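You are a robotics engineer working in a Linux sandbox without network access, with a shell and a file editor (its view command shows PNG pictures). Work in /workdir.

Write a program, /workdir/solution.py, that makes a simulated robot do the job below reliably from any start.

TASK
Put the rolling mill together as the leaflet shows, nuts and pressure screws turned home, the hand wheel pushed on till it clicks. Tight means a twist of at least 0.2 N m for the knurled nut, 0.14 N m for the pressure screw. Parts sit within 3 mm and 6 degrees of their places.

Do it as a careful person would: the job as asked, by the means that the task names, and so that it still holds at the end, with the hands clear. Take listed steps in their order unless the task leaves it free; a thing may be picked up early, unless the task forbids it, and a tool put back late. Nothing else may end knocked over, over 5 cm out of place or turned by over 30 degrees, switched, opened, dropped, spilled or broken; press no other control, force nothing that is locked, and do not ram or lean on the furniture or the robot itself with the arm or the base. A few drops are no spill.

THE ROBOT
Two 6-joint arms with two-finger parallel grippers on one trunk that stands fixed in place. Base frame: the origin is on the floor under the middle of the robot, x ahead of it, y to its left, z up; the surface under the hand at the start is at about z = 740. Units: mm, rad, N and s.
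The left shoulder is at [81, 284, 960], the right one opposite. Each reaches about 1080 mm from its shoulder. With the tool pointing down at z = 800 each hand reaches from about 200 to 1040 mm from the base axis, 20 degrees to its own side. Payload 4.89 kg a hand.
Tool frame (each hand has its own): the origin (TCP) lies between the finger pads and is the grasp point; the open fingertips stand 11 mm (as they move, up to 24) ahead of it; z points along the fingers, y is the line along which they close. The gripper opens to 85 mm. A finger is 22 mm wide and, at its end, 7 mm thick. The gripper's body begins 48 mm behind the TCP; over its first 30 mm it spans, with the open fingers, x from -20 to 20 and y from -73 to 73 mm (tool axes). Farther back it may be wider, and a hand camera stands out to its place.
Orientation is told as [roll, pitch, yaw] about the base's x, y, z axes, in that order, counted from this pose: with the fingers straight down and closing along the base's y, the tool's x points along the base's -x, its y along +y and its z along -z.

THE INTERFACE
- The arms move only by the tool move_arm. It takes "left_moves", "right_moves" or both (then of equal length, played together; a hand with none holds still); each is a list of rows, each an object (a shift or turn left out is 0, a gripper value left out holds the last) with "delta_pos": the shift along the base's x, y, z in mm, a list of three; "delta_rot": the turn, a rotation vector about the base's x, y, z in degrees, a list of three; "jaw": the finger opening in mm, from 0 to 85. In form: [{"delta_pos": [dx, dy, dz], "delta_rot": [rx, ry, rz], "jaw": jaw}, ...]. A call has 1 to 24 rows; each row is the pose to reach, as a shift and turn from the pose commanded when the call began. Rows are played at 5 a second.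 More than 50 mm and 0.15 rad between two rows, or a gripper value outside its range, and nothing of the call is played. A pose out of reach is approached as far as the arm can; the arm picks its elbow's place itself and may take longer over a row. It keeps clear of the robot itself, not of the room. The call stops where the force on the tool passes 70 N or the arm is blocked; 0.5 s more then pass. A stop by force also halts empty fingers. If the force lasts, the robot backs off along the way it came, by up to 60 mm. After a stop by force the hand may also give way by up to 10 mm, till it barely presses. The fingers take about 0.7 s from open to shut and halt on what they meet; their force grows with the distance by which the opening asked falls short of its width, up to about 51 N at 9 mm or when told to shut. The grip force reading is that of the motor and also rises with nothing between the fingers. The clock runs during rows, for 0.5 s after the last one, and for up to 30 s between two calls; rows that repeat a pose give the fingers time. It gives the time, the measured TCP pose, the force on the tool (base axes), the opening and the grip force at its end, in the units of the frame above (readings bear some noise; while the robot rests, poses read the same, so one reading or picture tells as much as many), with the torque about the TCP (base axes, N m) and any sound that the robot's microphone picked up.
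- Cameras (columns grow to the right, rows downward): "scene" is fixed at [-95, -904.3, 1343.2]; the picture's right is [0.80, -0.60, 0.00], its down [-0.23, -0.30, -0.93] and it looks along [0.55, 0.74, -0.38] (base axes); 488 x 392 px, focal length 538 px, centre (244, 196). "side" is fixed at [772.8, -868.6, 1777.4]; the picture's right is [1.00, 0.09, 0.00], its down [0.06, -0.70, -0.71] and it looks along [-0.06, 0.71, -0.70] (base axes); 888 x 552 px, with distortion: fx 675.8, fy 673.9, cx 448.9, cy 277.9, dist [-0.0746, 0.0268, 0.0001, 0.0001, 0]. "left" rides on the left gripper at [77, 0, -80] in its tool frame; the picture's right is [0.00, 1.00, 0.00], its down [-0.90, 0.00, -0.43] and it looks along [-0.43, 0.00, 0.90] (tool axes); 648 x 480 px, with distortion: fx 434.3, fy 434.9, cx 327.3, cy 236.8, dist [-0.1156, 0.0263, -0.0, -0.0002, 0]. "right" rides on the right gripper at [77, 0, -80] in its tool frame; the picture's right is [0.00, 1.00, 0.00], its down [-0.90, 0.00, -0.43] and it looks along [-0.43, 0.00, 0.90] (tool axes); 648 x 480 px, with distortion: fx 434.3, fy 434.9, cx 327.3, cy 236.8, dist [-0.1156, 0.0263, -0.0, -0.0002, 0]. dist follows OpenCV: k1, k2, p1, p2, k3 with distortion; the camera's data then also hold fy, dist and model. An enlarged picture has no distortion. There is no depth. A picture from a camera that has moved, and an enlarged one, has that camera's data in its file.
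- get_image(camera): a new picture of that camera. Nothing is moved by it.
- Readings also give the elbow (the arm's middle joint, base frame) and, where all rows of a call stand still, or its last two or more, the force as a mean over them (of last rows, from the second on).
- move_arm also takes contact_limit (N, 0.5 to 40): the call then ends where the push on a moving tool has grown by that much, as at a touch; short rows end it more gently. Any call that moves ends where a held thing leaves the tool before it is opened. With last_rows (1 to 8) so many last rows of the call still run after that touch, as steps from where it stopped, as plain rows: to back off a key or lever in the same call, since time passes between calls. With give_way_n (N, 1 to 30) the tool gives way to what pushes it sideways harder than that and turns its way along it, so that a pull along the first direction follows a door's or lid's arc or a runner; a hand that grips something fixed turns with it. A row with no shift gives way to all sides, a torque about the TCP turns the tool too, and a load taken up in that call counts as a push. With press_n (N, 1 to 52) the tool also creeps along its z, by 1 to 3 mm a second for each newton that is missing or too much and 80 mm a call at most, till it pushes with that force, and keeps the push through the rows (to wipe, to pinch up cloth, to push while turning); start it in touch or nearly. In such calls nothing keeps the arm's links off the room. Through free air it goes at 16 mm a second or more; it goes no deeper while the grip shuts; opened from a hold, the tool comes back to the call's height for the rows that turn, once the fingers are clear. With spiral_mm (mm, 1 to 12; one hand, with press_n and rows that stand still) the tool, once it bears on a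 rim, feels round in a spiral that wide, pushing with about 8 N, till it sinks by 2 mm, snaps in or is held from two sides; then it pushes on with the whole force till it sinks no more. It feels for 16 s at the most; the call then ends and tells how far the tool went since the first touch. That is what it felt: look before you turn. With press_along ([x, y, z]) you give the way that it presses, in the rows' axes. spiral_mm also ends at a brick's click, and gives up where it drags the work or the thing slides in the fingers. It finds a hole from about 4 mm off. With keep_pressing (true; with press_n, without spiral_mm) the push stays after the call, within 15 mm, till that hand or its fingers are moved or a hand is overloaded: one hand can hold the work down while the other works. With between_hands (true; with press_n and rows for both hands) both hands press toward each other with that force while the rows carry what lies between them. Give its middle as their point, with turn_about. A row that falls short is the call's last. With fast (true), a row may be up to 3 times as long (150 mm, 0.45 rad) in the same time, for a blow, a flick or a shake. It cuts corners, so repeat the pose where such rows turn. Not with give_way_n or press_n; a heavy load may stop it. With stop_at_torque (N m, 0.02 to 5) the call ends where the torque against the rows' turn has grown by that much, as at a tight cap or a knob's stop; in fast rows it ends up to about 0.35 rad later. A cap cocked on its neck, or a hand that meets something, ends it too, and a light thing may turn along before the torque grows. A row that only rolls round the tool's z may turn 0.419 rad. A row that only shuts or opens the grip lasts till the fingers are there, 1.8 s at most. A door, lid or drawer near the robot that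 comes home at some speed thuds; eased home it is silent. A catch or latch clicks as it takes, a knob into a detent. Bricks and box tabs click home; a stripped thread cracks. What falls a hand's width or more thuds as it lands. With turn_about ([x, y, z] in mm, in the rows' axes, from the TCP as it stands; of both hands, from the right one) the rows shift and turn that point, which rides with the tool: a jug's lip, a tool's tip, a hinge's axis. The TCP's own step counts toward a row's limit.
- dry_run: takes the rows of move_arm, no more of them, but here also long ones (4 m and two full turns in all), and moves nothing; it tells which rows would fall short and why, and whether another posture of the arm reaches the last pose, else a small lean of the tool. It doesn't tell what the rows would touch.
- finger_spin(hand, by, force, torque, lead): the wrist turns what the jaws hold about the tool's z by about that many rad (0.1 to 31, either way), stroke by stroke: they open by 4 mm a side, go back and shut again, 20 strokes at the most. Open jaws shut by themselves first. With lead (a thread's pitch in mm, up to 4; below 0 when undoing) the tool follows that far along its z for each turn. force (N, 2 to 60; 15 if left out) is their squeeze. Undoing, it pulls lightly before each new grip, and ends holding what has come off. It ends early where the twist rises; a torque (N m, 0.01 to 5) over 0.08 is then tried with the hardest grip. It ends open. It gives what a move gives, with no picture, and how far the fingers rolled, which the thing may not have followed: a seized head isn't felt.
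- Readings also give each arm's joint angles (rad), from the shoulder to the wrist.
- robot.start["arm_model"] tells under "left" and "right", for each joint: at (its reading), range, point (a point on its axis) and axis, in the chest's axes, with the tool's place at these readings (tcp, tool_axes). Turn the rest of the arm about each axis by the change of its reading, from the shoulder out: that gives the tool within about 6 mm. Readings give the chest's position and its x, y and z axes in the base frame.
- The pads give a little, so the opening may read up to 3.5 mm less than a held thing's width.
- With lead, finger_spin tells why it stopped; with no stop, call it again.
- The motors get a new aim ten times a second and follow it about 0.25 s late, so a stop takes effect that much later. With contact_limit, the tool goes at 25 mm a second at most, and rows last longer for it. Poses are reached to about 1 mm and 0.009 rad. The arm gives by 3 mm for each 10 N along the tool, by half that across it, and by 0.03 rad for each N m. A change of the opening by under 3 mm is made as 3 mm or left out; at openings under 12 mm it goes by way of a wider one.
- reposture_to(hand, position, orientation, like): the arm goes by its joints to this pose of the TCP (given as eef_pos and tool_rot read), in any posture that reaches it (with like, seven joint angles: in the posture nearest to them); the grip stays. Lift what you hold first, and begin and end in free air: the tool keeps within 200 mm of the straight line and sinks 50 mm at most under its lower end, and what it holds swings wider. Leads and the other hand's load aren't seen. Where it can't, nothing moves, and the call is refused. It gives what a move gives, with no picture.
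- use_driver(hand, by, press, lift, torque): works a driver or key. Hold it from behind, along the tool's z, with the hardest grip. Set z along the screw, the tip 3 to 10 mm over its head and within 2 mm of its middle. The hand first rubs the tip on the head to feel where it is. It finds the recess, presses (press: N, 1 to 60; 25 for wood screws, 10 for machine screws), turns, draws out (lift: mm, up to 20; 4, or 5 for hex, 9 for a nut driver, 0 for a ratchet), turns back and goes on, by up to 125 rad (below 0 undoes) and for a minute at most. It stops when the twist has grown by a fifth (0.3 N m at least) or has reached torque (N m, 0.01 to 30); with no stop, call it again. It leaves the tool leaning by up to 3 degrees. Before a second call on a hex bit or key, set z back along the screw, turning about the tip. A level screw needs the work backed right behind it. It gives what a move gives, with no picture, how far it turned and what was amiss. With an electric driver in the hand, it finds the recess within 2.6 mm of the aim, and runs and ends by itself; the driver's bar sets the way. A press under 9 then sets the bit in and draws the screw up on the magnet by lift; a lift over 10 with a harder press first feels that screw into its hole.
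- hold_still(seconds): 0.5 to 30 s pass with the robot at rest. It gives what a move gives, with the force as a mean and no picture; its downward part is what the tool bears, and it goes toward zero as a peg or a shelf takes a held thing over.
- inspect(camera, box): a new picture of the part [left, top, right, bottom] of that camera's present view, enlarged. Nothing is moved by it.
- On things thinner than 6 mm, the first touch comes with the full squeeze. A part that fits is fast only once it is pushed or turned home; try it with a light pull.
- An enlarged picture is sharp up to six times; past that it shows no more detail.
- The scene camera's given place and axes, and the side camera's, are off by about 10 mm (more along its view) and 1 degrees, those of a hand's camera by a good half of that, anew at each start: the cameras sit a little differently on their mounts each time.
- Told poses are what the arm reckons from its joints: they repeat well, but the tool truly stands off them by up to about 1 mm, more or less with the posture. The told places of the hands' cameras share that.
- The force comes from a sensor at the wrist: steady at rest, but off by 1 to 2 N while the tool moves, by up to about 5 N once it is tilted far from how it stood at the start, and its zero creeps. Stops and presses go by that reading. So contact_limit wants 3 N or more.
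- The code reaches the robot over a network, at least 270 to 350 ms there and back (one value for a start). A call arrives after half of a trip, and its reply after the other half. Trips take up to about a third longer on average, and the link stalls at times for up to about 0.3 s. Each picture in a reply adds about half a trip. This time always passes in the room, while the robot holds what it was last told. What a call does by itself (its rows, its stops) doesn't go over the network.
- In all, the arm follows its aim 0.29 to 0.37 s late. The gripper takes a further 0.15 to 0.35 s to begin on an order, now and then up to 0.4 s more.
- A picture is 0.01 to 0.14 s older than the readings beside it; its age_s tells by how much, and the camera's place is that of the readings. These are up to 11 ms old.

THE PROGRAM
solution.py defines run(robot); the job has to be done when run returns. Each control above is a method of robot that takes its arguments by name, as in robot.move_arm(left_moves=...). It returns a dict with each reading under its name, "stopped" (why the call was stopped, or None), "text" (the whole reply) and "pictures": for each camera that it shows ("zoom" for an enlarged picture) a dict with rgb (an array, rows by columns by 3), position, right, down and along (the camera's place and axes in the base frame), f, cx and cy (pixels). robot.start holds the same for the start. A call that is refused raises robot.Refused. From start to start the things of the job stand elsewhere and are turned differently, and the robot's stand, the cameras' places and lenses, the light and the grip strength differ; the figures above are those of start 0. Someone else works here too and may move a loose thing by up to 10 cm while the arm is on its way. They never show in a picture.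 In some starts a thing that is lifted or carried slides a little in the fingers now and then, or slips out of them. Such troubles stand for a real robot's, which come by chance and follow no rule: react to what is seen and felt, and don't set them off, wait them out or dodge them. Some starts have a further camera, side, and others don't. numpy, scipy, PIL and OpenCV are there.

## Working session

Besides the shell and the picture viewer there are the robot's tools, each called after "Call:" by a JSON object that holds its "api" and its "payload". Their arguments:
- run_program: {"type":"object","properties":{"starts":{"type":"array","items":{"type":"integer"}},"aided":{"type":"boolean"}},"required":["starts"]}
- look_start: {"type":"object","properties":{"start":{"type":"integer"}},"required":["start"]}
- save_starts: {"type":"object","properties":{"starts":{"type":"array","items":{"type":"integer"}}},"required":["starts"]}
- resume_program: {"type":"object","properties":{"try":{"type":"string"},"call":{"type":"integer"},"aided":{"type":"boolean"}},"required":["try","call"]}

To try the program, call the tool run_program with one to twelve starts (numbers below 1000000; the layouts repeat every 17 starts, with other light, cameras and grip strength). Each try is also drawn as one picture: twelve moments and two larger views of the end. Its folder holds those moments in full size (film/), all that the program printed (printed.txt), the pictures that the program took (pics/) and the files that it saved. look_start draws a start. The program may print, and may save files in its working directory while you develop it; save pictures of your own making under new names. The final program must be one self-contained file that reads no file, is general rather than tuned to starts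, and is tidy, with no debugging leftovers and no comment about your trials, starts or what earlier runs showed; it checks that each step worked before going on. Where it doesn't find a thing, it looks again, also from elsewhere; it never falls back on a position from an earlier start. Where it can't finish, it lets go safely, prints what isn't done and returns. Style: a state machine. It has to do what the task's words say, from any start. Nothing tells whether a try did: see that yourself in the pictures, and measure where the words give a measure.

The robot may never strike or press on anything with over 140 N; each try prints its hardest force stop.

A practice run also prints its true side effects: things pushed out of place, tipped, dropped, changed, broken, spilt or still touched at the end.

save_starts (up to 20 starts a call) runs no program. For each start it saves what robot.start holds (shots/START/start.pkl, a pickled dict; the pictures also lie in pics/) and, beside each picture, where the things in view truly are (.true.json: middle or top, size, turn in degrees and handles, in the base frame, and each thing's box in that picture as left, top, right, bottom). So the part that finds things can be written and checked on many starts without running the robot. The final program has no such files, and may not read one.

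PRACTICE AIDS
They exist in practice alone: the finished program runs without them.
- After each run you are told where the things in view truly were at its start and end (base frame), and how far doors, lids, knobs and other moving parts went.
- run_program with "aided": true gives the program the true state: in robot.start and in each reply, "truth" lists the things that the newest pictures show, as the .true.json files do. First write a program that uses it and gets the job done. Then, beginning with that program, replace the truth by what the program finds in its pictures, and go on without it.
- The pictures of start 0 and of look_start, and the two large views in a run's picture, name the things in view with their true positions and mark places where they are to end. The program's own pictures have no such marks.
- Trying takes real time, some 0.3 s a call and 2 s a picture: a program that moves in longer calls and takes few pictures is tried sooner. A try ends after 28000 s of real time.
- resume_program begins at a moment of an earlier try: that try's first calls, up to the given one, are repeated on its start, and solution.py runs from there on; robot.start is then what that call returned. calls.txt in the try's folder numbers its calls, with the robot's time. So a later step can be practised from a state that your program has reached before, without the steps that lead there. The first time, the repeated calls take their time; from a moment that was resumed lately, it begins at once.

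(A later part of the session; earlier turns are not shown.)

```bash
cd /workdir && cat src/f_search.py src/g_plan.py src/h_crew.py
```

```text
# ---------------------------------------------------------------- finding things


def with_contents(holder):
    """A holder and what comes in it, as one shape."""
    prisms = [prism.placed(place) for kind, place in holder.contents for prism in kind.shape.prisms]
    return Shape([*holder.shape.prisms, *prisms], spacing=2.5)


LOOKS = {kind: with_contents(kind) if kind.contents else kind.shape for kind in [FRAME, *HOLDERS, *PARTS]}


def best_shift(picture, shape, place, shifts, painted=None, blockers=None):
    """Of many shifts of a shape, the one with most of its edges (and its colour) in the picture: score and place."""
    into = inverse(picture.camera)
    if blockers is None:
        index, normals = picture.facing_edges(shape, into @ place)
    else:
        index, _, normals = picture.outline(shape, into @ place, blockers)
    if len(index) < 12:
        return 0.0, place
    count = 90
    chosen = np.linspace(0, len(index) - 1, count).astype(int)
    bins = np.round(np.arctan2(*normals[chosen].T[::-1]) / np.pi * DIRECTIONS).astype(int) % DIRECTIONS
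    points = apply(into @ place, np.vstack([shape.points[index[chosen]], shape.core[:30]])).astype(np.float32)
    x, y = picture.bent(*(points.T[:, None] + (into[:3, :3] @ shifts.T).astype(np.float32)[:, :, None]))
    rows, columns = picture.rgb.shape[:2]
    inside = (x > 0) & (x < columns - 1) & (y > 0) & (y < rows - 1)
    at = ((y + 0.5).astype(np.int32) * columns + (x + 0.5).astype(np.int32)) * inside
    scores = (picture.edge_maps.take(at[:, :count] + bins * rows * columns) * inside[:, :count]).mean(1)
    if painted is not None:
        scores *= (painted.take(at[:, count:]) * inside[:, count:]).mean(1)
    best = np.argmax(scores)
    return scores[best], shifted(place, shifts[best])


def grid(first, second, reach, stride):
    """Shifts within a disc in the plane of two directions."""
    steps = np.arange(-(reach // stride), reach // stride + 1) * stride
    return np.array([a * first + b * second for a in steps for b in steps if np.hypot(a, b) <= reach])


def lying_poses(kind, rest):
    """A kind on one of its resting faces, turned in all ways that look different."""
    if kind.spin is not None and abs(rest[2, :3] @ kind.spin) > 0.99:
        return [rest]
    span = 360 / sum((rest @ twin @ inverse(rest))[2, 2] > 0.9999 for twin in kind.twins)
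    count = int(span / min(12.0, 280 / LOOKS[kind].radius)) + 1
    return [pose(yaw=yaw) @ rest for yaw in np.linspace(0, span, count, endpoint=False)]


def guesses(picture, kind, rest, region, level):
    """The likeliest places of a thing that lies on the table with its middle in a region of the picture."""
    shape = LOOKS[kind]
    rows, columns = np.nonzero(grown(region, 2))
    stride = max(2, int(np.sqrt(len(rows) / 500)) + 1)
    keep = (rows % stride == 0) & (columns % stride == 0)
    if not keep.any():
        return []
    spots = picture.on_level(np.c_[columns[keep], rows[keep]], level + apply(rest, shape.centre)[2])
    middle = np.median(spots, 0)
    places = [shifted(turned, middle - apply(turned, shape.centre)) for turned in lying_poses(kind, rest)]
    if min(picture.silhouette(shape, place).sum() for place in places[::len(places) // 3 + 1]) > 2.5 * region.sum():
        return []
    painted = cv2.GaussianBlur(np.isin(picture.paints, kind.colours).astype(np.float32), (0, 0), 1.5)
    found = [best_shift(picture, shape, place, spots - middle, painted) for place in places]
    return sorted(found, key=lambda pair: -pair[0])[:3]


LYING = (5, 5, 0.6, 0.3, 0.3, 8)
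UNSURE = (8, 8, 8, 1, 1, 5)


def settle(picture, shape, place, spread=LYING, reaches=(4, 3, 2, 1.2, 0.7), blockers=(), axes=np.eye(4)):
    """Fit the place of a thing to a picture. Returns it and the share of its edges that show there."""
    pivot = axes.copy()
    pivot[:3, 3] = apply(place, shape.centre)
    camera, local = inverse(picture.camera) @ pivot, inverse(pivot) @ place
    x, support, _ = fit_edges([(picture, shape, blockers)], lambda x: [camera @ twist(x) @ local], spread, reaches)
    return pivot @ twist(x) @ local, support[0]


SURE = 0.5


class Sighting:
    """Judges guesses at what a picture shows, given the things that are already accounted for."""

    def __init__(self, picture, level, things=(), backdrop=None):
        self.picture, self.level = picture, level
        self.backdrop = masked(picture, picture.blockers, 3) | (False if backdrop is None else backdrop)
        self.masks = {}
        for thing in things:
            self.account_for(thing)

    def account_for(self, thing):
        self.masks[thing] = self.picture.silhouette(thing.kind.shape, thing.place, 4)

    def explained(self, but=None):
        return np.any([self.backdrop, *(mask for thing, mask in self.masks.items() if thing is not but)], 0)

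    def blockers(self, but=None):
        return [(thing.kind.shape, thing.place) for thing, mask in self.masks.items() if thing is not but and mask.any()]

    def colour_match(self, kind, place, but=None):
        """The share of a thing that should show at a place, and the share of that which has its colour."""
        points = apply(inverse(self.picture.camera) @ place, LOOKS[kind].core)
        shown = self.picture.shows(points, self.blockers(but))
        if not shown.any():
            return 0.0, 0.0
        x, y = np.round(self.picture.pixels(points[shown])).astype(int).T
        return shown.mean(), np.isin(self.picture.paints[y, x], kind.colours).mean()

    def judge(self, kind, place, spread=LYING, but=None):
        """The thing fitted near a place, with a score from 0 to 1 for how well it explains the picture there."""
        place, support = settle(self.picture, LOOKS[kind], place, spread, blockers=self.blockers(but))
        shown, match = self.colour_match(kind, place, but)
        covered = self.picture.silhouette(LOOKS[kind], place)
        ring = grown(covered, 6) & ~grown(covered, 3)
        spill = (np.isin(self.picture.paints, kind.colours) & ~self.explained(but))[ring].sum() / max(ring.sum(), 1)
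        return Thing(kind, place, score=support * min(1.0, 1.1 * match) * (1 - 0.8 * spill) * min(1.0, 0.35 + shown))

    def identify(self, kinds, patch, upright=False, spread=LYING):
        """The thing that best explains a patch of the picture, or None."""
        rough = []
        for kind in kinds:
            painted = patch & np.isin(self.picture.paints, kind.colours)
            rests = kind.rests if kind.stand is None else [kind.stand, *kind.rests]
            for rest in rests[:1] if upright else rests:
                if painted.sum() > 0.15 * patch.sum():
                    found = guesses(self.picture, kind, rest, painted, self.level)
                    rough += [(score, kind, place) for score, place in found]
        rough.sort(key=lambda entry: -entry[0])
        things = [self.judge(kind, place, spread) for score, kind, place in rough[:8] if score > 0.6 * rough[0][0]]
        return max(things, key=lambda thing: thing.score, default=None)

    def discover(self, kinds, upright):
        """Things of these kinds among what is not accounted for, and the spots that stay unexplained."""
        eye = self.picture.camera[:3, 3]
        least = 200 * (self.picture.focal[0] / max(eye[2] - self.level, 150)) ** 2 * 0.6
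        queue = patches((self.picture.paints != GREEN) & ~self.explained(), least)
        found, spots = [], []
        while queue:
            patch = queue.pop(0)
            thing = self.identify(kinds, patch, upright)
            if thing is None or thing.score < SURE or any(thing.overlaps(other) for other in self.masks):
                spots.append(self.picture.on_level(np.argwhere(patch).mean(0)[::-1], self.level + 10)[0])
                continue
            new = [Thing(kind, thing.place @ place, score=thing.score) for kind, place in thing.kind.contents]
            thing.loose = not new
            for one in [thing, *new]:
                self.account_for(one)
                found.append(one)
            queue += [rest for rest in patches(patch & ~self.explained(), least) if rest.sum() < 0.9 * patch.sum()]
        return found, spots


def patches(mask, least):
    """The connected parts of a mask that have at least so many pixels, the largest first."""
    count, labels, stats, _ = cv2.connectedComponentsWithStats(grown(grown(mask, -2), 2).astype(np.uint8))
    order = 1 + np.argsort(-stats[1:count, cv2.CC_STAT_AREA])
    return [labels == label for label in order if stats[label, cv2.CC_STAT_AREA] >= least]


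def masked(picture, solids, margin):
    mask = np.zeros(picture.rgb.shape[:2], bool)
    for shape, place in solids:
        mask |= picture.silhouette(shape, place)
    return grown(mask, margin)


def blue_patch(pictures, level):
    """The middle of the largest blue patch in any of the pictures, or None."""
    found = [(patch.sum(), picture.on_level(np.argwhere(patch).mean(0)[::-1], level + 50)[0] - 50 * Z)
             for picture in pictures for patch in patches(picture.paints == BLUE, 2500)]
    return max(found, key=lambda pair: pair[0])[1] if found else None


def find_frame(picture, spot):
    """The mill's frame near a spot on the table, in a picture of a camera that is not calibrated yet."""
    found = [best_shift(picture, FRAME.shape, shifted(turned, spot), grid(X, Y, 54, 3))
             for turned in lying_poses(FRAME, pose())]
    found.sort(key=lambda pair: -pair[0])
    sighting = Sighting(picture, spot[2])
    return max((sighting.judge(FRAME, place, UNSURE) for _, place in found[:6]), key=lambda thing: thing.score)


def calibrate(hand, views, place):
    """Find how a hand's camera sits, from (picture, opening) views of the frame and of its own fingers.

    Returns the mount, the frame's place, and the least shares of frame and finger edges that fit.
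    """
    pictures = [picture for picture, _ in views]
    sightings = []
    for picture in pictures:
        near = best_shift(picture, FRAME.shape, place, grid(X, Y, 26, 2), blockers=())[1]
        sightings.append(inverse(picture.camera) @ settle(picture, FRAME.shape, near, UNSURE, (6, 5, 4, 3, 2, 1))[0])

    def standing(x):
        return moved(place, np.r_[x[:3], 0, 0, x[3]])

    def disagreement(x):
        gaps = [difference(picture.camera @ twist(x[4:]) @ seen, standing(x)) * (1, 1, 0.5, 4, 4, 4)
                for picture, seen in zip(pictures, sightings)]
        return np.concatenate([*gaps, x / (50, 50, 10, 20, 8, 8, 8, 1, 1, 1)])

    x = least_squares(disagreement, np.zeros(10), loss="soft_l1").x
    place, rough = standing(x), hand.mount @ twist(x[4:])

    def mounted(x):
        lens = np.array([[1 + x[6], 0, x[7], 0], [0, 1 + x[6], x[8], 0], [0, 0, 1, 0], [0, 0, 0, 1]])
        return rough @ twist(x[:6]) @ lens

    pads = [np.diag([1, side, 1, 1.0]) @ pose(0, opening / 2, fingertip(opening))
            for _, opening in views for side in (1, -1)]
    sights = []
    for picture in pictures:
        picture.mount = rough
        bare = copy.copy(picture)
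        bare.blockers = []
        sights = [*sights, (bare, PAD, ()), (bare, PAD, ())]
    sights += [(picture, FRAME.shape, ()) for picture in pictures]

    def places(x):
        back, errors = inverse(mounted(x[4:13])), x[13:].reshape(-1, 6)
        return [back @ pad for pad in pads] + [back @ inverse(picture.tool @ twist(error)) @ standing(x)
                                               for picture, error in zip(pictures, errors)]

    spread = [2, 2, 2, 0.5, 2, 2, 3, 0.4, 0.4, 0.4, 0.01, 0.004, 0.004] + [0.4, 0.4, 0.4, 0.05, 0.05, 0.05] * len(views)
    x, support, _ = fit_edges(sights, places, spread, (2.5, 2, 1.5, 1, 0.7, 0.5, 0.4))
    return mounted(x[4:13]), standing(x), np.median(support[len(pads):]), np.median(support[:len(pads)])


# ---------------------------------------------------------------- planning

# The tool's pose and opening for taking a thing.
Pick = namedtuple("Pick", "cost tool opening")
# The tool's pose with the part in its seat, the part's turn and lean there, and how far before that it is let go.
Seating = namedtuple("Seating", "cost tool turn drop")
# `goal` is a place on the table, or None for the seat in the mill.
Plan = namedtuple("Plan", "hand thing grip pick goal")

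STAND_OFF = 60.0


def effort(tool, angles):
    """How unhandy a posture is: a tilted tool, a stretched arm, a wrist near the end of its turn."""
    return (angle_between(tool[:3, 2], -Z) / 12 + 6 * max(0.0, 0.6 - angles[2]) + 0.2 * abs(angles[5])
            + 2 * max(0.0, abs(angles[5]) - 2.5))


@functools.cache
def clears_own_part(kind, grip):
    return hand_shape(round(grip.width + 6)).gap(grip.tool, kind.shape, np.eye(4)) > 1.5


@functools.cache
def usable_rests(kind, grip):
    """The resting faces on which a part can be taken or put down with a grip, on a bare table."""
    if not clears_own_part(kind, grip):
        return set()
    corners = hand_shape(round(grip.width)).corners
    return {index for index, rest in enumerate(kind.rests) for tool in (rest @ twin @ grip.tool for twin in kind.twins)
            if tool[2, 2] < -0.45 and apply(tool, corners)[:, 2].min() > 2}


class Planner:
    """Chooses the arm and the grip for a step, with a stop on the table where no single grip will do.

    whim: how much chance weighs in the choice, so that a step that went wrong is tried in another way.
    """

    def __init__(self, bench, step, whim=0.0):
        self.bench, self.step, self.whim = bench, step, whim
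        self.way = bench.frame.place[:3, :3] @ step.way
        self.seatings = {}

    def handiest(self, hand, options, appraise):
        """The cheapest of (tool, detail) options, as (cost, tool, detail, result), or None.

        appraise(tool, detail) gives a further cost and a result, or None where the option won't do.
        """
        reachable = [(effort(tool, angles) + self.whim * self.bench.random.random(), tool, detail)
                     for tool, detail in options if tool[2, 2] < -0.3 and (angles := hand.joints(tool)) is not None]
        best = None
        for cost, tool, detail in sorted(reachable, key=lambda option: option[0]):
            if best is not None and cost >= best[0] - 0.2:
                break
            found = appraise(tool, detail)
            if found is not None and (best is None or cost + found[0] < best[0]):
                best = cost + found[0], tool, detail, found[1]
        return best

    def room(self, hand, tools, opening, margin, but=()):
        """The least gap round the gripper over some poses; None if that is too small or the arm can't take them."""
        least = FAR
        for tool in tools:
            angles = hand.joints(tool)
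            if angles is None or self.bench.arm_room(hand, angles) < 3 * margin:
                return None
            least = min(least, self.bench.room_round(hand_shape(round(opening)), tool, but),
                        self.bench.room_from_other_arm(hand, angles, parked=True) - 20)
            if least < margin:
                return None
        return least

    def pick(self, hand, thing, grip, skew=0, margin=3.0, twins=None):
        """The best way to take a thing with a grip, or None. With a skew, the closing fingers turn it by that angle."""
        shape, slant = thing.kind.shape, np.radians(abs(skew))
        opening = min(85, round(grip.width / np.cos(slant) + 22 * np.tan(slant) + 8 + 2 * margin))
        turned = pose(*thing.centre, yaw=skew) @ shifted(thing.place, -thing.centre)

        def appraise(tool, _):
            if self.bench.height(hand_shape(round(grip.width)), tool) < 0.65 * margin:
                return None
            if skew and hand_shape(opening).gap(tool, shape, thing.place) < 2:
                return None
            ways = [tool, tool @ pose(z=-STAND_OFF), tool @ pose(z=-20), raised(tool, 40)]
            room = self.room(hand, ways, opening, margin, [thing])
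            return None if room is None else (0.3 * max(0.0, 8 - room), None)

        if not clears_own_part(thing.kind, grip) or skew and self.bench.room_round(shape, turned, [thing]) < 2:
            return None
        best = self.handiest(hand, [(turned @ twin @ grip.tool, None) for twin in twins or thing.kind.twins], appraise)
        return best and Pick(best[0], best[1], opening)

    def push(self, thing):
        """The hand and the pick with which the fingertips can best push a thing into its seat, or None."""
        options = [(hand, pick) for hand in self.bench.hands for push in thing.kind.pushes
                   if (pick := self.pick(hand, thing, push, margin=1.0))]
        return min(options, key=lambda option: option[1].cost, default=None)

    def seating(self, hand, held, width, margin=1.8):
        """The best way to bring a part, held at a place in the tool's frame, to its seat, or None."""
        step, seat = self.step, self.bench.frame.place @ self.step.seat

        def appraise(tool, _):
            backs = np.linspace(step.slack, step.entry + 10, int(step.entry / 20) + 2)
            ways = [shifted(tool, -back * self.way) for back in backs] + [step.leaving(tool)]
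            room = self.room(hand, ways, width + 8, margin)
            if room is None:
                return None
            drop = step.slack
            while drop > 0 and self.room(hand, [shifted(tool, (1 - drop) * self.way)], width + 8, margin):
                drop -= 1
            return 0.3 * max(0.0, 8 - room) + 0.1 * drop, drop

        side = inverse(seat)[:3, :3] @ unit(np.cross(Z, hand.base - seat[:3, 3]))
        for lean in (0, 1, 2, 3, 4) if step.thread else (0,):
            tipped = pose(z=step.rim) @ twist(np.r_[0, 0, 0, lean * side]) @ pose(z=-step.rim)
            options = [(seat @ tipped @ twin @ inverse(held), tipped @ twin) for twin in step.kind.twins]
            best = self.handiest(hand, options, appraise)
            if best:
                return Seating(best[0] + 3 * lean, *best[1:])
        return None

    def seating_for(self, hand, grip):
        """The seating for a grip. A threaded part may be set in with any grip, and gripped anew to be turned."""
        if (hand, grip) not in self.seatings:
            fit = (grip.firm or self.step.thread) and clears_own_part(self.step.kind, grip)
            self.seatings[hand, grip] = self.seating(hand, inverse(grip.tool), grip.width) if fit else None
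        return self.seatings[hand, grip]

    def direct(self, things, **leeway):
        """The cheapest plan that takes one of the things straight to its seat, or None."""
        best, least = None, np.inf
        for grip, hand, thing in itertools.product(self.step.kind.grips, self.bench.hands, things):
            if grip.cost >= least - 0.5:
                break
            seating = self.seating_for(hand, grip)
            pick = seating and grip.cost + seating.cost < least - 0.3 and self.pick(hand, thing, grip, **leeway)
            if pick and grip.cost + seating.cost + pick.cost < least:
                best, least = Plan(hand, thing, grip, pick, None), grip.cost + seating.cost + pick.cost
        return best

    def regrips(self):
        """For each resting face, how many stops on the table it takes till a grip can fit the part."""
        kind, needed = self.step.kind, {}
        for grip in kind.grips:
            rests = usable_rests(kind, grip) - set(needed)
            if rests and any(self.seating_for(hand, grip) for hand in self.bench.hands):
                needed.update(dict.fromkeys(rests, 0))
        for count in (1, 2, 3):
            known = set(needed)
            for grip in kind.grips:
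                if usable_rests(kind, grip) & known:
                    needed.update(dict.fromkeys(usable_rests(kind, grip) - known, count))
        return needed

    def free_spots(self, hand, thing):
        """Bare spots on the table, the best for a hand to work at first."""
        radius = thing.kind.shape.radius + 22
        clearing = Shape([cylinder(radius, 1, 60, count=10)], spacing=10)
        spots = apply(self.bench.frame.place, [(x, y, 0) for x in np.linspace(radius - 235, 160, 9)
                                               for y in range(-480, 421, 30)])
        shared = np.array([560, hand.sign * 90, self.bench.level])
        for spot in sorted(spots, key=lambda spot: np.linalg.norm(spot - shared)):
            place = pose(*spot)
            if (self.bench.room_round(clearing, place) > 0
                    and FRAME.shape.gap(self.bench.frame.place, clearing, place) > 15):
                yield spot

    def set_down(self, hand, thing, grip, rest, final):
        """A place on the table, on a resting face, where a hand can leave a thing that it holds, or None."""
        others = [other for other in self.bench.things if other is not thing]

        def appraise(_, place):
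            there = Thing(thing.kind, place)
            with self.bench.supposing([*others, there]):
                fine = self.pick(hand, there, grip, twins=[pose()]) and (not final or self.direct([there]))
            return (0, None) if fine else None

        upright = min((rest @ twin for twin in thing.kind.twins), key=lambda place: (place @ grip.tool)[2, 2])
        for spot in itertools.islice(self.free_spots(hand, thing), 0, 30, 3):
            places = [pose(*spot, yaw=yaw) @ upright for yaw in range(0, 360, 15)]
            best = self.handiest(hand, [(place @ grip.tool, place) for place in places], appraise)
            if best:
                return best[2]
        return None

    def relay(self, things, **leeway):
        """A plan that brings one of the things nearer to a pose from which it can be fitted, or None."""
        kind = self.step.kind
        for count in sorted(set(self.regrips.values())):
            for grip, hand, thing in itertools.product(kind.grips, self.bench.hands, things):
                rests = [index for index in usable_rests(kind, grip) if self.regrips.get(index) == count]
                pick = rests and self.pick(hand, thing, grip, **leeway)
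                for index in rests if pick else ():
                    goal = self.set_down(hand, thing, grip, kind.rests[index], count == 0)
                    if goal is not None:
                        return Plan(hand, thing, grip, pick, goal)
        return None

    def make_room(self, things):
        """A plan that takes a loose neighbour away from one of the things, or None."""
        for thing, other in itertools.product(things, self.bench.things):
            if other.loose and other not in things and thing.kind.shape.gap(thing.place, other.kind.shape, other.place) < FAR:
                for grip, hand in itertools.product(other.kind.grips, self.bench.hands):
                    pick = 0 in usable_rests(other.kind, grip) and other.kind.stand is None and self.pick(hand, other, grip)
                    goal = self.set_down(hand, other, grip, other.kind.rests[0], False) if pick else None
                    if goal is not None:
                        return Plan(hand, other, grip, pick, goal)
        return None

    def plan(self, things):
        for leeway in ({}, *({"skew": skew} for skew in (15, -15, 28, -28, 40, -40)), {"margin": 1.0}):
            plan = self.direct(things, **leeway) or self.relay(things, **leeway)
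            if plan:
                return plan
        return self.make_room(things)


# ---------------------------------------------------------------- moving about and looking

# Spots, in the frame's coordinates, round which the cameras see all of the bench.
SURVEY = [(-120, -350), (130, -350), (130, -40), (-130, -40), (-130, 200), (130, 200), (130, 420), (-120, 420)]


class Crew:
    """Both arms as they move over the bench and keep its map up to date."""

    def __init__(self, hands, bench):
        self.hands, self.bench = hands, bench

    def drive(self, hand, target, jaw=None, load=None):
        """Take a clear way to a pose. Returns whether there was one."""
        path = self.bench.route(hand, target, max(jaw or 0, hand.opening), load)
        stop = path and hand.follow(path, jaw=jaw)
        if stop:
            raise Trouble(f"the {hand.side} arm was stopped on its way: {stop}")
        return path is not None

    def park(self, hand):
        if np.linalg.norm(difference(hand.tool, hand.parking)) > 10 and not self.drive(hand, hand.parking):
            raise Trouble(f"the {hand.side} arm has no clear way back")

    def travel(self, hand, target, jaw=None, load=None):
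        self.park(self.bench.other(hand))
        if not self.drive(hand, target, jaw, load):
            raise Trouble(f"the {hand.side} arm has no clear way")

    def view(self, hand, point, distance, elevation, bearing_angle, jaw=85, but=()):
        """A picture of a point from about the wished direction, or None."""
        self.park(self.bench.other(hand))
        for tool in itertools.islice(self.bench.viewpoints(hand, point, distance, elevation, bearing_angle, but), 8):
            if self.drive(hand, tool, jaw):
                return hand.look()
        return None

    def nearer_first(self, point):
        return sorted(self.hands, key=lambda hand: np.linalg.norm(point - hand.base - hand.sign * 60 * Y))

    def glance(self, point, distance, elevation=64, bearing_angle=0, but=()):
        """A picture of a point from either hand, or None."""
        pictures = (self.view(hand, point, distance, elevation, bearing_angle, but=but) for hand in self.nearer_first(point))
        return next((picture for picture in pictures if picture), None)

    def examine(self, kind, place, hand, but=()):
        """A picture of a thing from where most of it shows, with a given hand if that can be done."""
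        centre, shape = apply(place, kind.shape.centre), kind.shape

        def shown(direction):
            eye = apply(pose(*centre, yaw=direction[1]) @ pose(pitch=90 + direction[0]), -250 * Z)
            points = apply(place, shape.points[shape.visible(apply(inverse(place), eye))])
            hidden = [other.hides(apply(inverse(at), points), apply(inverse(at), eye)) for other, at in self.bench.solids(but)]
            return 1 - np.any(hidden, 0).mean() - abs(direction[1]) / 900

        direction = max(itertools.product((56, 44), range(-100, 101, 25)), key=shown)
        return self.view(hand, centre, 230, *direction, but=self.bench.things) or self.glance(centre, 260, *direction, self.bench.things)

    def sighting(self, picture):
        frame = self.bench.frame.place
        top = picture.silhouette(GREEN_TOP, frame) & ~picture.silhouette(LEAFLET, frame, 4)
        return Sighting(picture, self.bench.level, self.bench.things, ~top)

    def refresh(self, picture, kinds, upright=True):
        """Drop what a picture shows to be gone and add what is new. Returns the spots that stay unexplained."""
        sighting = self.sighting(picture)
        for thing in [thing for thing in self.bench.things if thing.loose]:
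            shown, match = sighting.colour_match(thing.kind, thing.place, thing)
            if shown < 0.6:
                continue
            seen = sighting.judge(thing.kind, thing.place, but=thing)
            if seen.score > max(SURE, thing.score - 0.1):
                thing.place, thing.score = seen.place, seen.score
                sighting.account_for(thing)
            elif seen.score < 0.3 and match < 0.55:
                self.bench.things.remove(thing)
                del sighting.masks[thing]
        found, spots = sighting.discover(kinds, upright)
        self.bench.things += found
        return spots
```

```bash
cd /workdir && cat src/z_job.py; cat dev.py show.py t7.py t8.py x_wheel.py
```

```text
# ---------------------------------------------------------------- the job

TOUCH = 5.0
IN_HAND = (3, 0.5, 3, 1, 5, 2)
FRAME_PLAY = (1.2, 1.2, 1.2, 0.12, 0.12, 0.2)


class Job:
    """The state machine: each state is a method that returns the next state, or None at the end."""

    def __init__(self, robot):
        self.robot = robot
        self.hands = [Hand(robot, side) for side in ("left", "right")]
        self.steps = leaflet()
        self.fitted = []
        self.bench = self.crew = self.planner = self.plan = self.seating = None
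        self.held = None
        self.troubles = 0

    def run(self, state):
        while state:
            try:
                state = state()
            except (Trouble, self.robot.Refused) as trouble:
                print(f"Trouble: {trouble}")
                state = self.recover

    @property
    def step(self):
        return self.steps[len(self.fitted)]

    @property
    def hand(self):
        return self.plan.hand

    @property
    def load(self):
        return Load(self.step.kind.shape, self.held)

    def lacking(self):
        """The kinds of which fewer are known than the leaflet calls for."""
        known = [thing.kind for thing in self.bench.things]
        wanted = [*HOLDERS, *(step.kind for step in self.steps)]
        return [kind for kind in [*HOLDERS, *PARTS] if known.count(kind) < wanted.count(kind)]

    def loose_kinds(self):
        """What may turn up on the table."""
        lacking = self.lacking()
        packed = [kind for holder in HOLDERS if holder in lacking for kind, _ in holder.contents]
        to_do = [step.kind for step in self.steps[len(self.fitted):]]
        return [kind for kind in [*HOLDERS, *PARTS] if kind not in packed
                and (kind in lacking or kind in to_do and kind.stand is None)]

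    # -- getting to know the bench

    def locate_frame(self):
        spot = blue_patch([hand.picture(self.robot.start["pictures"][hand.side]) for hand in self.hands], 740)
        self.bench = Bench(pose(*spot), self.hands)
        self.crew = Crew(self.hands, self.bench)
        picture = self.crew.view(self.hands[1], spot + 60 * Z, 450, 64, 30, but=[self.bench.frame])
        frame = find_frame(picture, spot)
        print("frame", frame.place[:3, 3], heading(frame.place), frame.score)
        self.bench.frame.place = pose(*frame.place[:2, 3], spot[2], yaw=heading(frame.place))
        return self.calibrate_cameras

    def calibrate_cameras(self):
        frame = self.bench.frame
        for hand in self.hands[::-1]:
            views = []
            for jaw, elevation, bearing_angle in ((85, 50, 0), (55, 62, 65), (28, 78, 0), (45, 62, -65)):
                picture = self.crew.view(hand, frame.centre - 25 * Z, 330, elevation, bearing_angle, jaw, [frame])
                if picture:
                    views.append((picture, hand.opening))
            hand.mount, frame.place, *fits = calibrate(hand, views, frame.place)
            print("calibrated", hand.side, frame.place[:3, 3], heading(frame.place), fits)
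        return self.survey

    def survey(self):
        spots = []
        for x, y in SURVEY[::-1]:
            picture = self.crew.glance(apply(self.bench.frame.place, (x, y, 10)), 340)
            spots += self.crew.refresh(picture, self.loose_kinds())
        print("lacking", [kind.name for kind in self.lacking()], np.round(spots))
        return self.choose

    # -- one part after the other

    def choose(self):
        if len(self.fitted) == len(self.steps):
            return self.finish
        things = [thing for thing in self.bench.things if thing.loose and thing.kind is self.step.kind]
        if not things:
            raise Trouble(f"no {self.step.kind.name} in sight")
        self.planner = Planner(self.bench, self.step)
        self.plan = self.planner.plan(things)
        if self.plan is None:
            raise Trouble(f"no way to fit the {self.step.kind.name}")
        return self.approach

    def approach(self):
        hand, thing, grip, pick, _ = self.plan
        self.crew.travel(hand, pick @ pose(z=-STAND_OFF), spread_for(grip.width))
        grip_in_thing = inverse(thing.place) @ pick
        picture = hand.look()
        seen = self.crew.sighting(picture).judge(thing.kind, thing.place, but=thing)
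        print("seen", seen.score, difference(thing.place, seen.place))
        if seen.score < 0.4:
            raise Trouble(f"the {thing.kind.name} is not where it was")
        thing.place = seen.place
        self.plan = self.plan._replace(pick=seen.place @ grip_in_thing)
        return self.grasp

    def feel_hold(self, picture):
        """Find how the part sits in the fingers."""
        place, support = settle(picture, self.step.kind.shape, picture.tool @ self.held, IN_HAND * np.where(self.step.kind is NUT, (1, 1, 1, .1, .05, .1), 1),
                                (3, 2, 1.2, 0.7, 0.5), axes=picture.tool)
        print("hold", support, difference(self.held, inverse(picture.tool) @ place))
        if support > 0.3:
            self.held = inverse(picture.tool) @ place

    def grasp(self):
        hand, thing, grip, pick, _ = self.plan
        stop = hand.glide(pick @ pose(z=-35)) or hand.glide(pick, 10, contact_limit=TOUCH)
        if stop:
            raise Trouble(f"the fingers met something over the {thing.kind.name}")
        hand.set_jaw(0)
        if abs(hand.opening - grip.width) > 4:
            raise Trouble(f"the fingers missed the {thing.kind.name}")
        self.held = inverse(pick) @ thing.place
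        self.bench.things.remove(thing)
        if hand.glide(raised(hand.aim, 40), 15):
            raise Trouble(f"the {thing.kind.name} did not come up")
        self.feel_hold(hand.look())
        return self.carry if self.plan.goal is None else self.put_down

    def put_down(self):
        hand, thing, grip, _, goal = self.plan
        tool = goal @ inverse(self.held)
        self.crew.travel(hand, raised(tool, 30), load=self.load)
        hand.glide(raised(tool, -3), 4, contact_limit=TOUCH)
        thing.place = hand.tool @ self.held
        hand.set_jaw(spread_for(grip.width))
        self.held = None
        self.bench.things.append(thing)
        hand.glide(hand.aim @ pose(z=-STAND_OFF))
        return self.choose

    def carry(self):
        self.seating = self.planner.seating(self.hand, self.held, self.plan.grip.width, 0.7)
        if self.seating is None:
            raise Trouble(f"the {self.step.kind.name} can't be fitted as it is held")
        self.crew.travel(self.hand, shifted(self.seating.tool, -(self.step.entry + 10) * self.planner.way), load=self.load)
        return self.align

    def line_up(self, back):
        """Bring the part on the line to its seat, as the camera sees both. Returns the tool's pose at the seat."""
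        for _ in range(3):
            picture = self.hand.look()
            self.feel_hold(picture)
            blockers = [*self.bench.solids([self.bench.frame]), (self.step.kind.shape, picture.tool @ self.held)]
            frame, support = settle(picture, FRAME.shape, self.bench.frame.place, FRAME_PLAY, (2.5, 1.5, 1, 0.7), blockers)
            print("frame", support, difference(self.bench.frame.place, frame))
            if support < 0.3:
                frame = self.bench.frame.place
            seat = pose(*apply(frame, self.step.seat[:3, 3])) @ pose(yaw=heading(frame))
            tool = seat @ self.seating.turn @ inverse(self.held)
            target = shifted(tool, -back * self.planner.way)
            error = difference(picture.tool @ self.held, target @ self.held)
            print("error", error)
            across = error[:3] - (error[:3] @ self.planner.way) * self.planner.way
            if np.linalg.norm(across) < (0.6 if back < self.step.rim + 6 else 1.5) and np.linalg.norm(error[3:]) < 1:
                break
            if self.hand.glide(target, 10):
                raise Trouble(f"the {self.step.kind.name} met something before its seat")
        return tool

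    def align(self):
        tool = self.line_up(self.step.entry + 10)
        back = min(self.step.rim + 5, self.step.entry + 10)
        if self.hand.glide(shifted(tool, -back * self.planner.way), 10, contact_limit=TOUCH):
            raise Trouble(f"the {self.step.kind.name} met something before its seat")
        self.seating = self.seating._replace(tool=self.line_up(back))
        return self.insert

    def short_of_seat(self):
        return difference(self.hand.tool @ self.held, self.seating.tool @ self.held)[:3] @ self.planner.way

    def insert(self):
        hand, way, drop = self.hand, self.planner.way, self.seating.drop
        hand.glide(shifted(self.seating.tool, (-drop if drop else 2) * way), 5, contact_limit=TOUCH + 2)
        print("short", self.short_of_seat())
        if self.step.thread:
            return self.screw_home
        if self.short_of_seat() > drop + 3:
            hand.look()
            hand.follow([hand.aim] * 2, press_n=12, spiral_mm=4, press_along=way.tolist())
            print("short", self.short_of_seat())
        if self.short_of_seat() > drop + 3:
            raise Trouble(f"the {self.step.kind.name} stuck")
        return self.release

    def screw_home(self):
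        hand = self.hand
        hand.look()
        hand.set_jaw(self.plan.grip.width + 8)
        hand.look()
        for _ in range(1):
            reply = hand.read(self.robot.finger_spin(hand=hand.side, by=5, force=20, torque=self.step.thread.torque,
                                                     lead=self.step.thread.lead))
            hand.aim = hand.tool
            print("short", self.short_of_seat(), reply["stopped"])
            hand.look()
            if reply["stopped"]:
                break
        return self.release

    def release(self):
        hand = self.hand
        hand.set_jaw(self.plan.grip.width + 8)
        self.held = None
        hand.look()
        hand.glide(shifted(hand.aim, (self.step.entry + 10) * Z))
        return self.verify

    def verify(self):
        seat = self.bench.frame.place @ self.step.seat
        picture = self.crew.examine(self.step.kind, seat @ self.seating.turn, self.hand)
        blockers = [*self.bench.solids([self.bench.frame]), (self.step.kind.shape, seat @ self.seating.turn)]
        frame, support = settle(picture, FRAME.shape, self.bench.frame.place, FRAME_PLAY, (2.5, 1.5, 1, 0.7), blockers)
        print("frame", support, difference(self.bench.frame.place, frame))
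        seat = frame @ self.step.seat
        seen = self.crew.sighting(picture).judge(self.step.kind, seat @ self.seating.turn, np.r_[0.4 + 4 * np.abs(self.step.way), 1, 1, 1])
        print("verify", seen.score, difference(seat @ self.seating.turn, seen.place))
        thing = Thing(self.step.kind, seat @ self.seating.turn, loose=False)
        self.bench.things.append(thing)
        self.fitted.append(thing)
        self.troubles = 0
        return self.choose

    def holding(self):
        return self.held is not None and abs(self.hand.opening - self.plan.grip.width) < 5

    def recover(self):
        self.troubles += 1
        if self.troubles > 3 or self.holding():
            return None
        self.held = None
        if self.hand.opening > 3:
            self.hand.set_jaw(max(self.hand.opening, self.plan.grip.width + 8))
        self.hand.glide(raised(self.hand.aim, 50), 10, contact_limit=2 * TOUCH)
        if self.plan.thing in self.bench.things:
            self.bench.things.remove(self.plan.thing)
        return self.search

    def search(self):
        for spot in [self.plan.thing.centre, self.hand.tool[:3, 3], *apply(self.bench.frame.place, np.c_[SURVEY, np.zeros(8)])]:
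            picture = self.crew.glance(np.r_[spot[:2], self.bench.level + 10], 340)
            if picture:
                print(np.round(self.crew.refresh(picture, self.loose_kinds(), False)))
            if not self.lacking():
                return self.choose
        return None

    def finish(self):
        for hand in self.hands:
            self.crew.park(hand)
        return None


def run(robot):
    job = Job(robot)
    job.run(job.locate_frame)
import pickle,glob,os,sys
def load(*names):
    g={}
    for f in sorted(glob.glob('/workdir/src/*.py')):
        if not names or os.path.basename(f)[0] in names: exec(compile(open(f).read(),f,'exec'),g)
    return g
globals().update(load(*os.environ.get('MODS','')))
from mont import mont
def campose(p):
    T=np.eye(4); R=np.c_[p['right'],p['down'],p['along']]; u,_,v=np.linalg.svd(R); T[:3,:3]=u@v; T[:3,3]=p['position']; return T
def toolpose(st,h):
    return pose(*st[h+'_eef_pos'],*np.degrees(st[h+'_tool_rot']))@np.diag([-1.,1,-1,1])
def told_mount(start,h):
    s=pickle.load(open(f'/workdir/shots/{start}/start.pkl','rb')); return inverse(toolpose(s,h))@campose(s['pictures'][h])
def P(run,name,mounts=None,start=0):
    d=pickle.load(open(glob.glob(f'/workdir/runs/{run}*/{name}.pkl')[0],'rb')); st=d['state']
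    h='left' if np.linalg.norm(d['position']-st['left_eef_pos'])<130 else 'right'
    m=told_mount(start,h)
    p=Picture(d,campose(d)@inverse(m),m if mounts is None else mounts[h]); p.hand=h; p.width=st[h+'_grip_width']; p.name=name
    return p
def draw(pic,items,scale=1,im=None):
    if im is None: im=cv2.resize(pic.rgb[...,::-1],None,fx=scale,fy=scale,interpolation=cv2.INTER_CUBIC)
    for it in items:
        sh,seen=it[:2]
        i,px,n=pic.outline(sh,seen,it[2] if len(it)>2 else ())
        for q in px: cv2.circle(im,tuple(np.round(((q+.5)*scale-.5)*16).astype(int)),12,(255,0,255),-1,cv2.LINE_AA,4)
    return im
def fitdims(build,dims,free,pics,places,spread,reaches,blockers=lambda k:()):
    """joint fit of poses and dimensions"""
    dims=dict(dims); spread=np.r_[spread,[2.0]*len(free)]; n=len(spread)-len(free); x=np.zeros(n)
    for reach in reaches:
        sh=build(**dims); seen=places(x); nud=[places(x+.01*r) for r in np.eye(n)]
        dP=[]
        for f in free:
            e=build(**{**dims,f:dims[f]+.01}).edges[sh.index]; dP.append(e[:,0]+sh.share[:,None]*(e[:,1]-e[:,0]))
        A=[];g=[];w=[];W=[];sup=[]
        for k,p in enumerate(pics):
            i,px,nm=p.outline(sh,seen[k],blockers(k)); pts=sh.points[i]
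            if len(i)<5: sup.append(0); continue
            sc=p.focal[0]/np.median(apply(seen[k],pts)[:,2]); wd=max(reach*sc,1.5)
            o,c=p.edge_offsets(px,nm,wd)
            J=[((p.pixels(apply(q[k],pts))-px)*nm).sum(1) for q in nud]+[((p.pixels(apply(seen[k],q[i]))-px)*nm).sum(1) for q in dP]
            A.append(np.array(J).T*100*spread); g.append(o); w.append(c/(1+.5*wd)**2); W.append(np.full(len(i),wd)); sup.append(np.mean(c*(np.abs(o)<max(.5*sc,1.2))))
        A=np.vstack(A); g,w,W=map(np.concatenate,(g,w,W)); st=np.zeros(len(spread))
        for t in (1,.6,.4,.3):
            r=w/(1+((g-A@st)/(t*W))**2)**2; N=A.T@(A*r[:,None])+np.eye(len(st)); st=np.linalg.solve(N,A.T@(r*g)-np.r_[x,np.zeros(len(free))]/spread)
        st*=spread; x=x+st[:n]
        for f,d in zip(free,st[n:]): dims[f]+=d
    sd=np.sqrt(np.diag(np.linalg.inv(N)))*spread
    print('support',np.round(sup,2)); print(', '.join(f'{f}={dims[f]:.2f}({s:.2f})' for f,s in zip(free,sd[n:])))
    return x,dims
np.set_printoptions(precision=2,suppress=True,linewidth=200)

def PP(f):
    d=pickle.load(open(f,'rb')); d['rgb']=cv2.imdecode(d['rgb'],1)
    tool=camera_pose(d)@inverse(d['told']); p=Picture(d,tool,d['mount'],[(hand_shape(round(max(d['opening'],0)),False),tool)]); p.side=d['side']; p.opening=d['opening']
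    return p
from tr import truth
KINDS={k.name:k for k in PARTS}
def truepose(t):
    k=KINDS[t['name']]; yaw=t['yaw']+(90 if 'roller' not in t['name'] else 0)
    if 'short' in t['name']: yaw=0
    return k,pose(*t['centre'],yaw=yaw)@pose(*-k.shape.centre)
def trueframe(s):
    lr=[t for t in truth(s%17) if t['name']=='long roller'][0]['centre']; return pose(round((lr[0]-7)/50)*50,round((lr[1]+290)/50)*50,740)

class FakeRobot: pass
ALLK={k.name:k for k in [FRAME,*HOLDERS,*PARTS]}
def loadjob(f):
    d=pickle.load(open(f,'rb')); d=d.get('state',d)
    r=FakeRobot(); r.start={**pickle.load(open('/workdir/shots/0/start.pkl','rb')),**d['start']}
    job=Job(r)
    for h,(told,mount,aim) in zip(job.hands,d['mounts']): h.mount,h.aim,h.tool,h.angles=mount,aim,aim,h.joints(aim)
    th=[Thing(ALLK[n],p,l,s) for n,p,l,s in d['things']]
    job.bench=Bench(th[0].place,job.hands); job.bench.frame=th[0]; job.bench.things=th; job.crew=Crew(job.hands,job.bench); job.fitted=[th[i] for i in d['fitted']]; job.held=d['held']
    return job
def why(b,hand,angles,opening,load=None):
    tool=hand.chain(angles)[0]; c,r=(q[:-2] for q in hand.bulk(tuple(angles))); hs=hand_shape(round(opening))
    o={'arm-'+n:s.nearest(apply(inverse(p),c),r) for n,s,p in [('room',ROOM,b.frame.place),('table',TABLE,b.frame.place)]+[(t.kind.name,t.kind.shape,t.place) for t in b.things]}
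    o['arm-stand']=STAND.nearest(c[24:],r[24:]); o['other']=b.room_from_other_arm(hand,angles)
    for nm,sh,pl in [('hand',hs,tool)]+([('load',load.shape,tool@load.place)] if load else []):
        o[nm+'-h']=b.height(sh,pl)
        for n,s,p in [('room',ROOM,b.frame.place),('stand',STAND,np.eye(4))]+[(t.kind.name,t.kind.shape,t.place) for t in b.things]: o[nm+'-'+n]=min(o.get(nm+'-'+n,99),sh.gap(pl,s,p))
    k=min(o,key=o.get); return k,round(o[k],1)
# show.py RUN n n n ...   (append 'o' to overlay the map; 'z' to zoom on the centre)
from dev import *
import glob
run=glob.glob(f'runs/{sys.argv[1]}*')[0]; ims=[]; K={k.name:k for k in [FRAME,*HOLDERS,*PARTS]}
for a in sys.argv[2:]:
    n=int(a.rstrip('oz')); f=f'{run}/p{n:03d}.pkl'; p=PP(f); st=pickle.load(open(f,'rb'))['state']; sc=2 if 'z' in a else 1
    items=[]
    if 'o' in a and st:
        sol=[(K[k].shape,T) for k,T,_,_ in st['things']]
        if st['held'] is not None: sol.append((leaflet()[len(st['fitted'])].kind.shape,p.tool@st['held']))
        items=[(s,inverse(p.camera)@T,[x for x in sol if x[1] is not T]) for s,T in sol]
    im=draw(p,items,sc)
    if sc==2: im=im[300:780,330:978]
    im=np.ascontiguousarray(im); cv2.putText(im,a,(5,20),0,.7,(0,255,255),2); ims.append(im)
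mont(ims,2 if len(ims)<5 else 3,'view/a.png',1)
from dev import *
import time
class R: pass
def world(s):
    r=R(); r.start=pickle.load(open(f'shots/{s}/start.pkl','rb'))
    H=[Hand(r,x) for x in ('left','right')]; F=trueframe(s); b=Bench(F,H)
    for t in truth(s):
        k,T=truepose(t)
        if 'roller' not in k.name: T[2,3]=740; b.things.append(Thing(k,T))
    for k,T in zip(HOLDERS,(pose(50,-284),pose(-123,-384),pose(104.5,240))):
        b.things.append(Thing(k,F@T,False)); b.things+=[Thing(c,F@T@q) for c,q in k.contents]
    b.things.append(Thing(NUT,F@pose(-200,-200)))
    for h in H: h.angles=h.joints(h.parking)
    return b
def tilt(T): return round(angle_between(T[:3,2],-Z))
if __name__=='__main__':
  for s in map(int,sys.argv[1:]):
    b=world(s); out=[]; t00=time.time()
    for step in leaflet():
        for k in range(4):
            things=[t for t in b.things if t.loose and t.kind is step.kind]
            if not things: b.things.append(Thing(step.kind,b.frame.place@step.seat,False)); out.append('(none)'); break
            t0=time.time(); P_=Planner(b,step); pl=P_.plan(things); dt=time.time()-t0
            if pl is None: out.append(f'FAIL {step.kind.name} {[t.centre.round() for t in things]}'); things[0].place=b.frame.place@step.seat; things[0].loose=False; break
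            txt=f'{step.kind.name[:4]}:{pl.hand.side[0]}{tilt(pl.pick.tool)}'+(f'S{pl.pick.opening}' if pl.pick.opening>pl.grip.width+15 else '')+('' if pl.grip.firm else 'nf')
            if pl.goal is not None: pl.thing.place=pl.goal; out.append(txt+f'>RELAY{pl.goal[:2,3].round()}({dt:.0f}s)'); continue
            se=P_.seating_for(pl.hand,pl.grip)
            (tilt(pl.pick.tool)+tilt(se.tool)>0 or dt>3) and out.append(txt+f'/{tilt(se.tool)}'+(f'd{se.drop:.0f}' if se.drop else '')+(f'({dt:.0f}s)' if dt>3 else ''))
            pl.thing.place=b.frame.place@step.seat; pl.thing.loose=False
            if step.clicks: q=P_.push(pl.thing); out.append('push'+(q[0].side[0]+str(tilt(q[1].tool)) if q else 'FAIL'))
            break
    print(s,' '.join(out),round(time.time()-t00),flush=True)
from t7 import *
b=world(1); F=b.frame.place; st=leaflet(); b.things=[b.frame]+[Thing(s.kind,F@s.seat,False) for s in st[:16]]
print(F[:3,3])
for h in b.hands:
  for x in (0,9,15,20):
    row=[]
    for t in (-20,-10,-5,0,5,10,15,20,30):
        best=None
        for g in pinches((x,0,27),Y,56,-Z,(t,),(9,)):
            T=F@st[16].seat@g.tool; w=[]
            for back in (0,30,60,90,120):
                a=h.joints(raised(T,back)); w.append(('reach%d'%back,-99) if a is None else why(b,h,a,64))
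            m=min(w,key=lambda q:q[1]); best=m if best is None or m[1]>best[1] else best
        row.append(f'{t}:{best[0].replace("hand-","")[:8]}{"" if best[1]==-99 else best[1]}')
    print(h.side,x,' '.join(row))
b=world(4); th=[t for t in b.things if t.kind is PLATE]; print(b.frame.place[:3,3],[(t.centre,heading(t.place)) for t in th])
print([(t.kind.name,t.centre.round()) for t in b.things if np.linalg.norm(t.centre-[575,523,746])<130])

def EXTRA(job):
    state = job.choose
    while state.__name__ != 'choose' or len(job.fitted) < 7: state = state()
    wheel = job.fitted[-1]; planner = Planner(job.bench, job.steps[6])
    opts = [(pick.cost, hand, pick.tool) for hand in job.hands for push in WHEEL.pushes if (pick := planner.pick(hand, wheel, push))]
    _, hand, tool = min(opts, key=lambda o: o[0]); print(hand.side, tool)
    job.crew.travel(hand, tool @ pose(z=-30), 13); hand.glide(tool, 10, contact_limit=5); hand.look()
    hand.glide(shifted(tool, 12 * Y), 4, contact_limit=5); hand.look()
    for force in (12, 20, 35, 50):
        hand.follow([hand.aim] * 8, press_n=force, press_along=Y.tolist()); hand.look()
    hand.glide(shifted(hand.aim, -25 * Y), 5)
    p = job.crew.examine(WHEEL, wheel.place, hand, [wheel])
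    T, s = settle(p, WHEEL.shape, wheel.place, (2,5,2,3,3,3), (6,4,3,2,1,.7), job.bench.solids([wheel])); print(s, difference(wheel.place, T))
```

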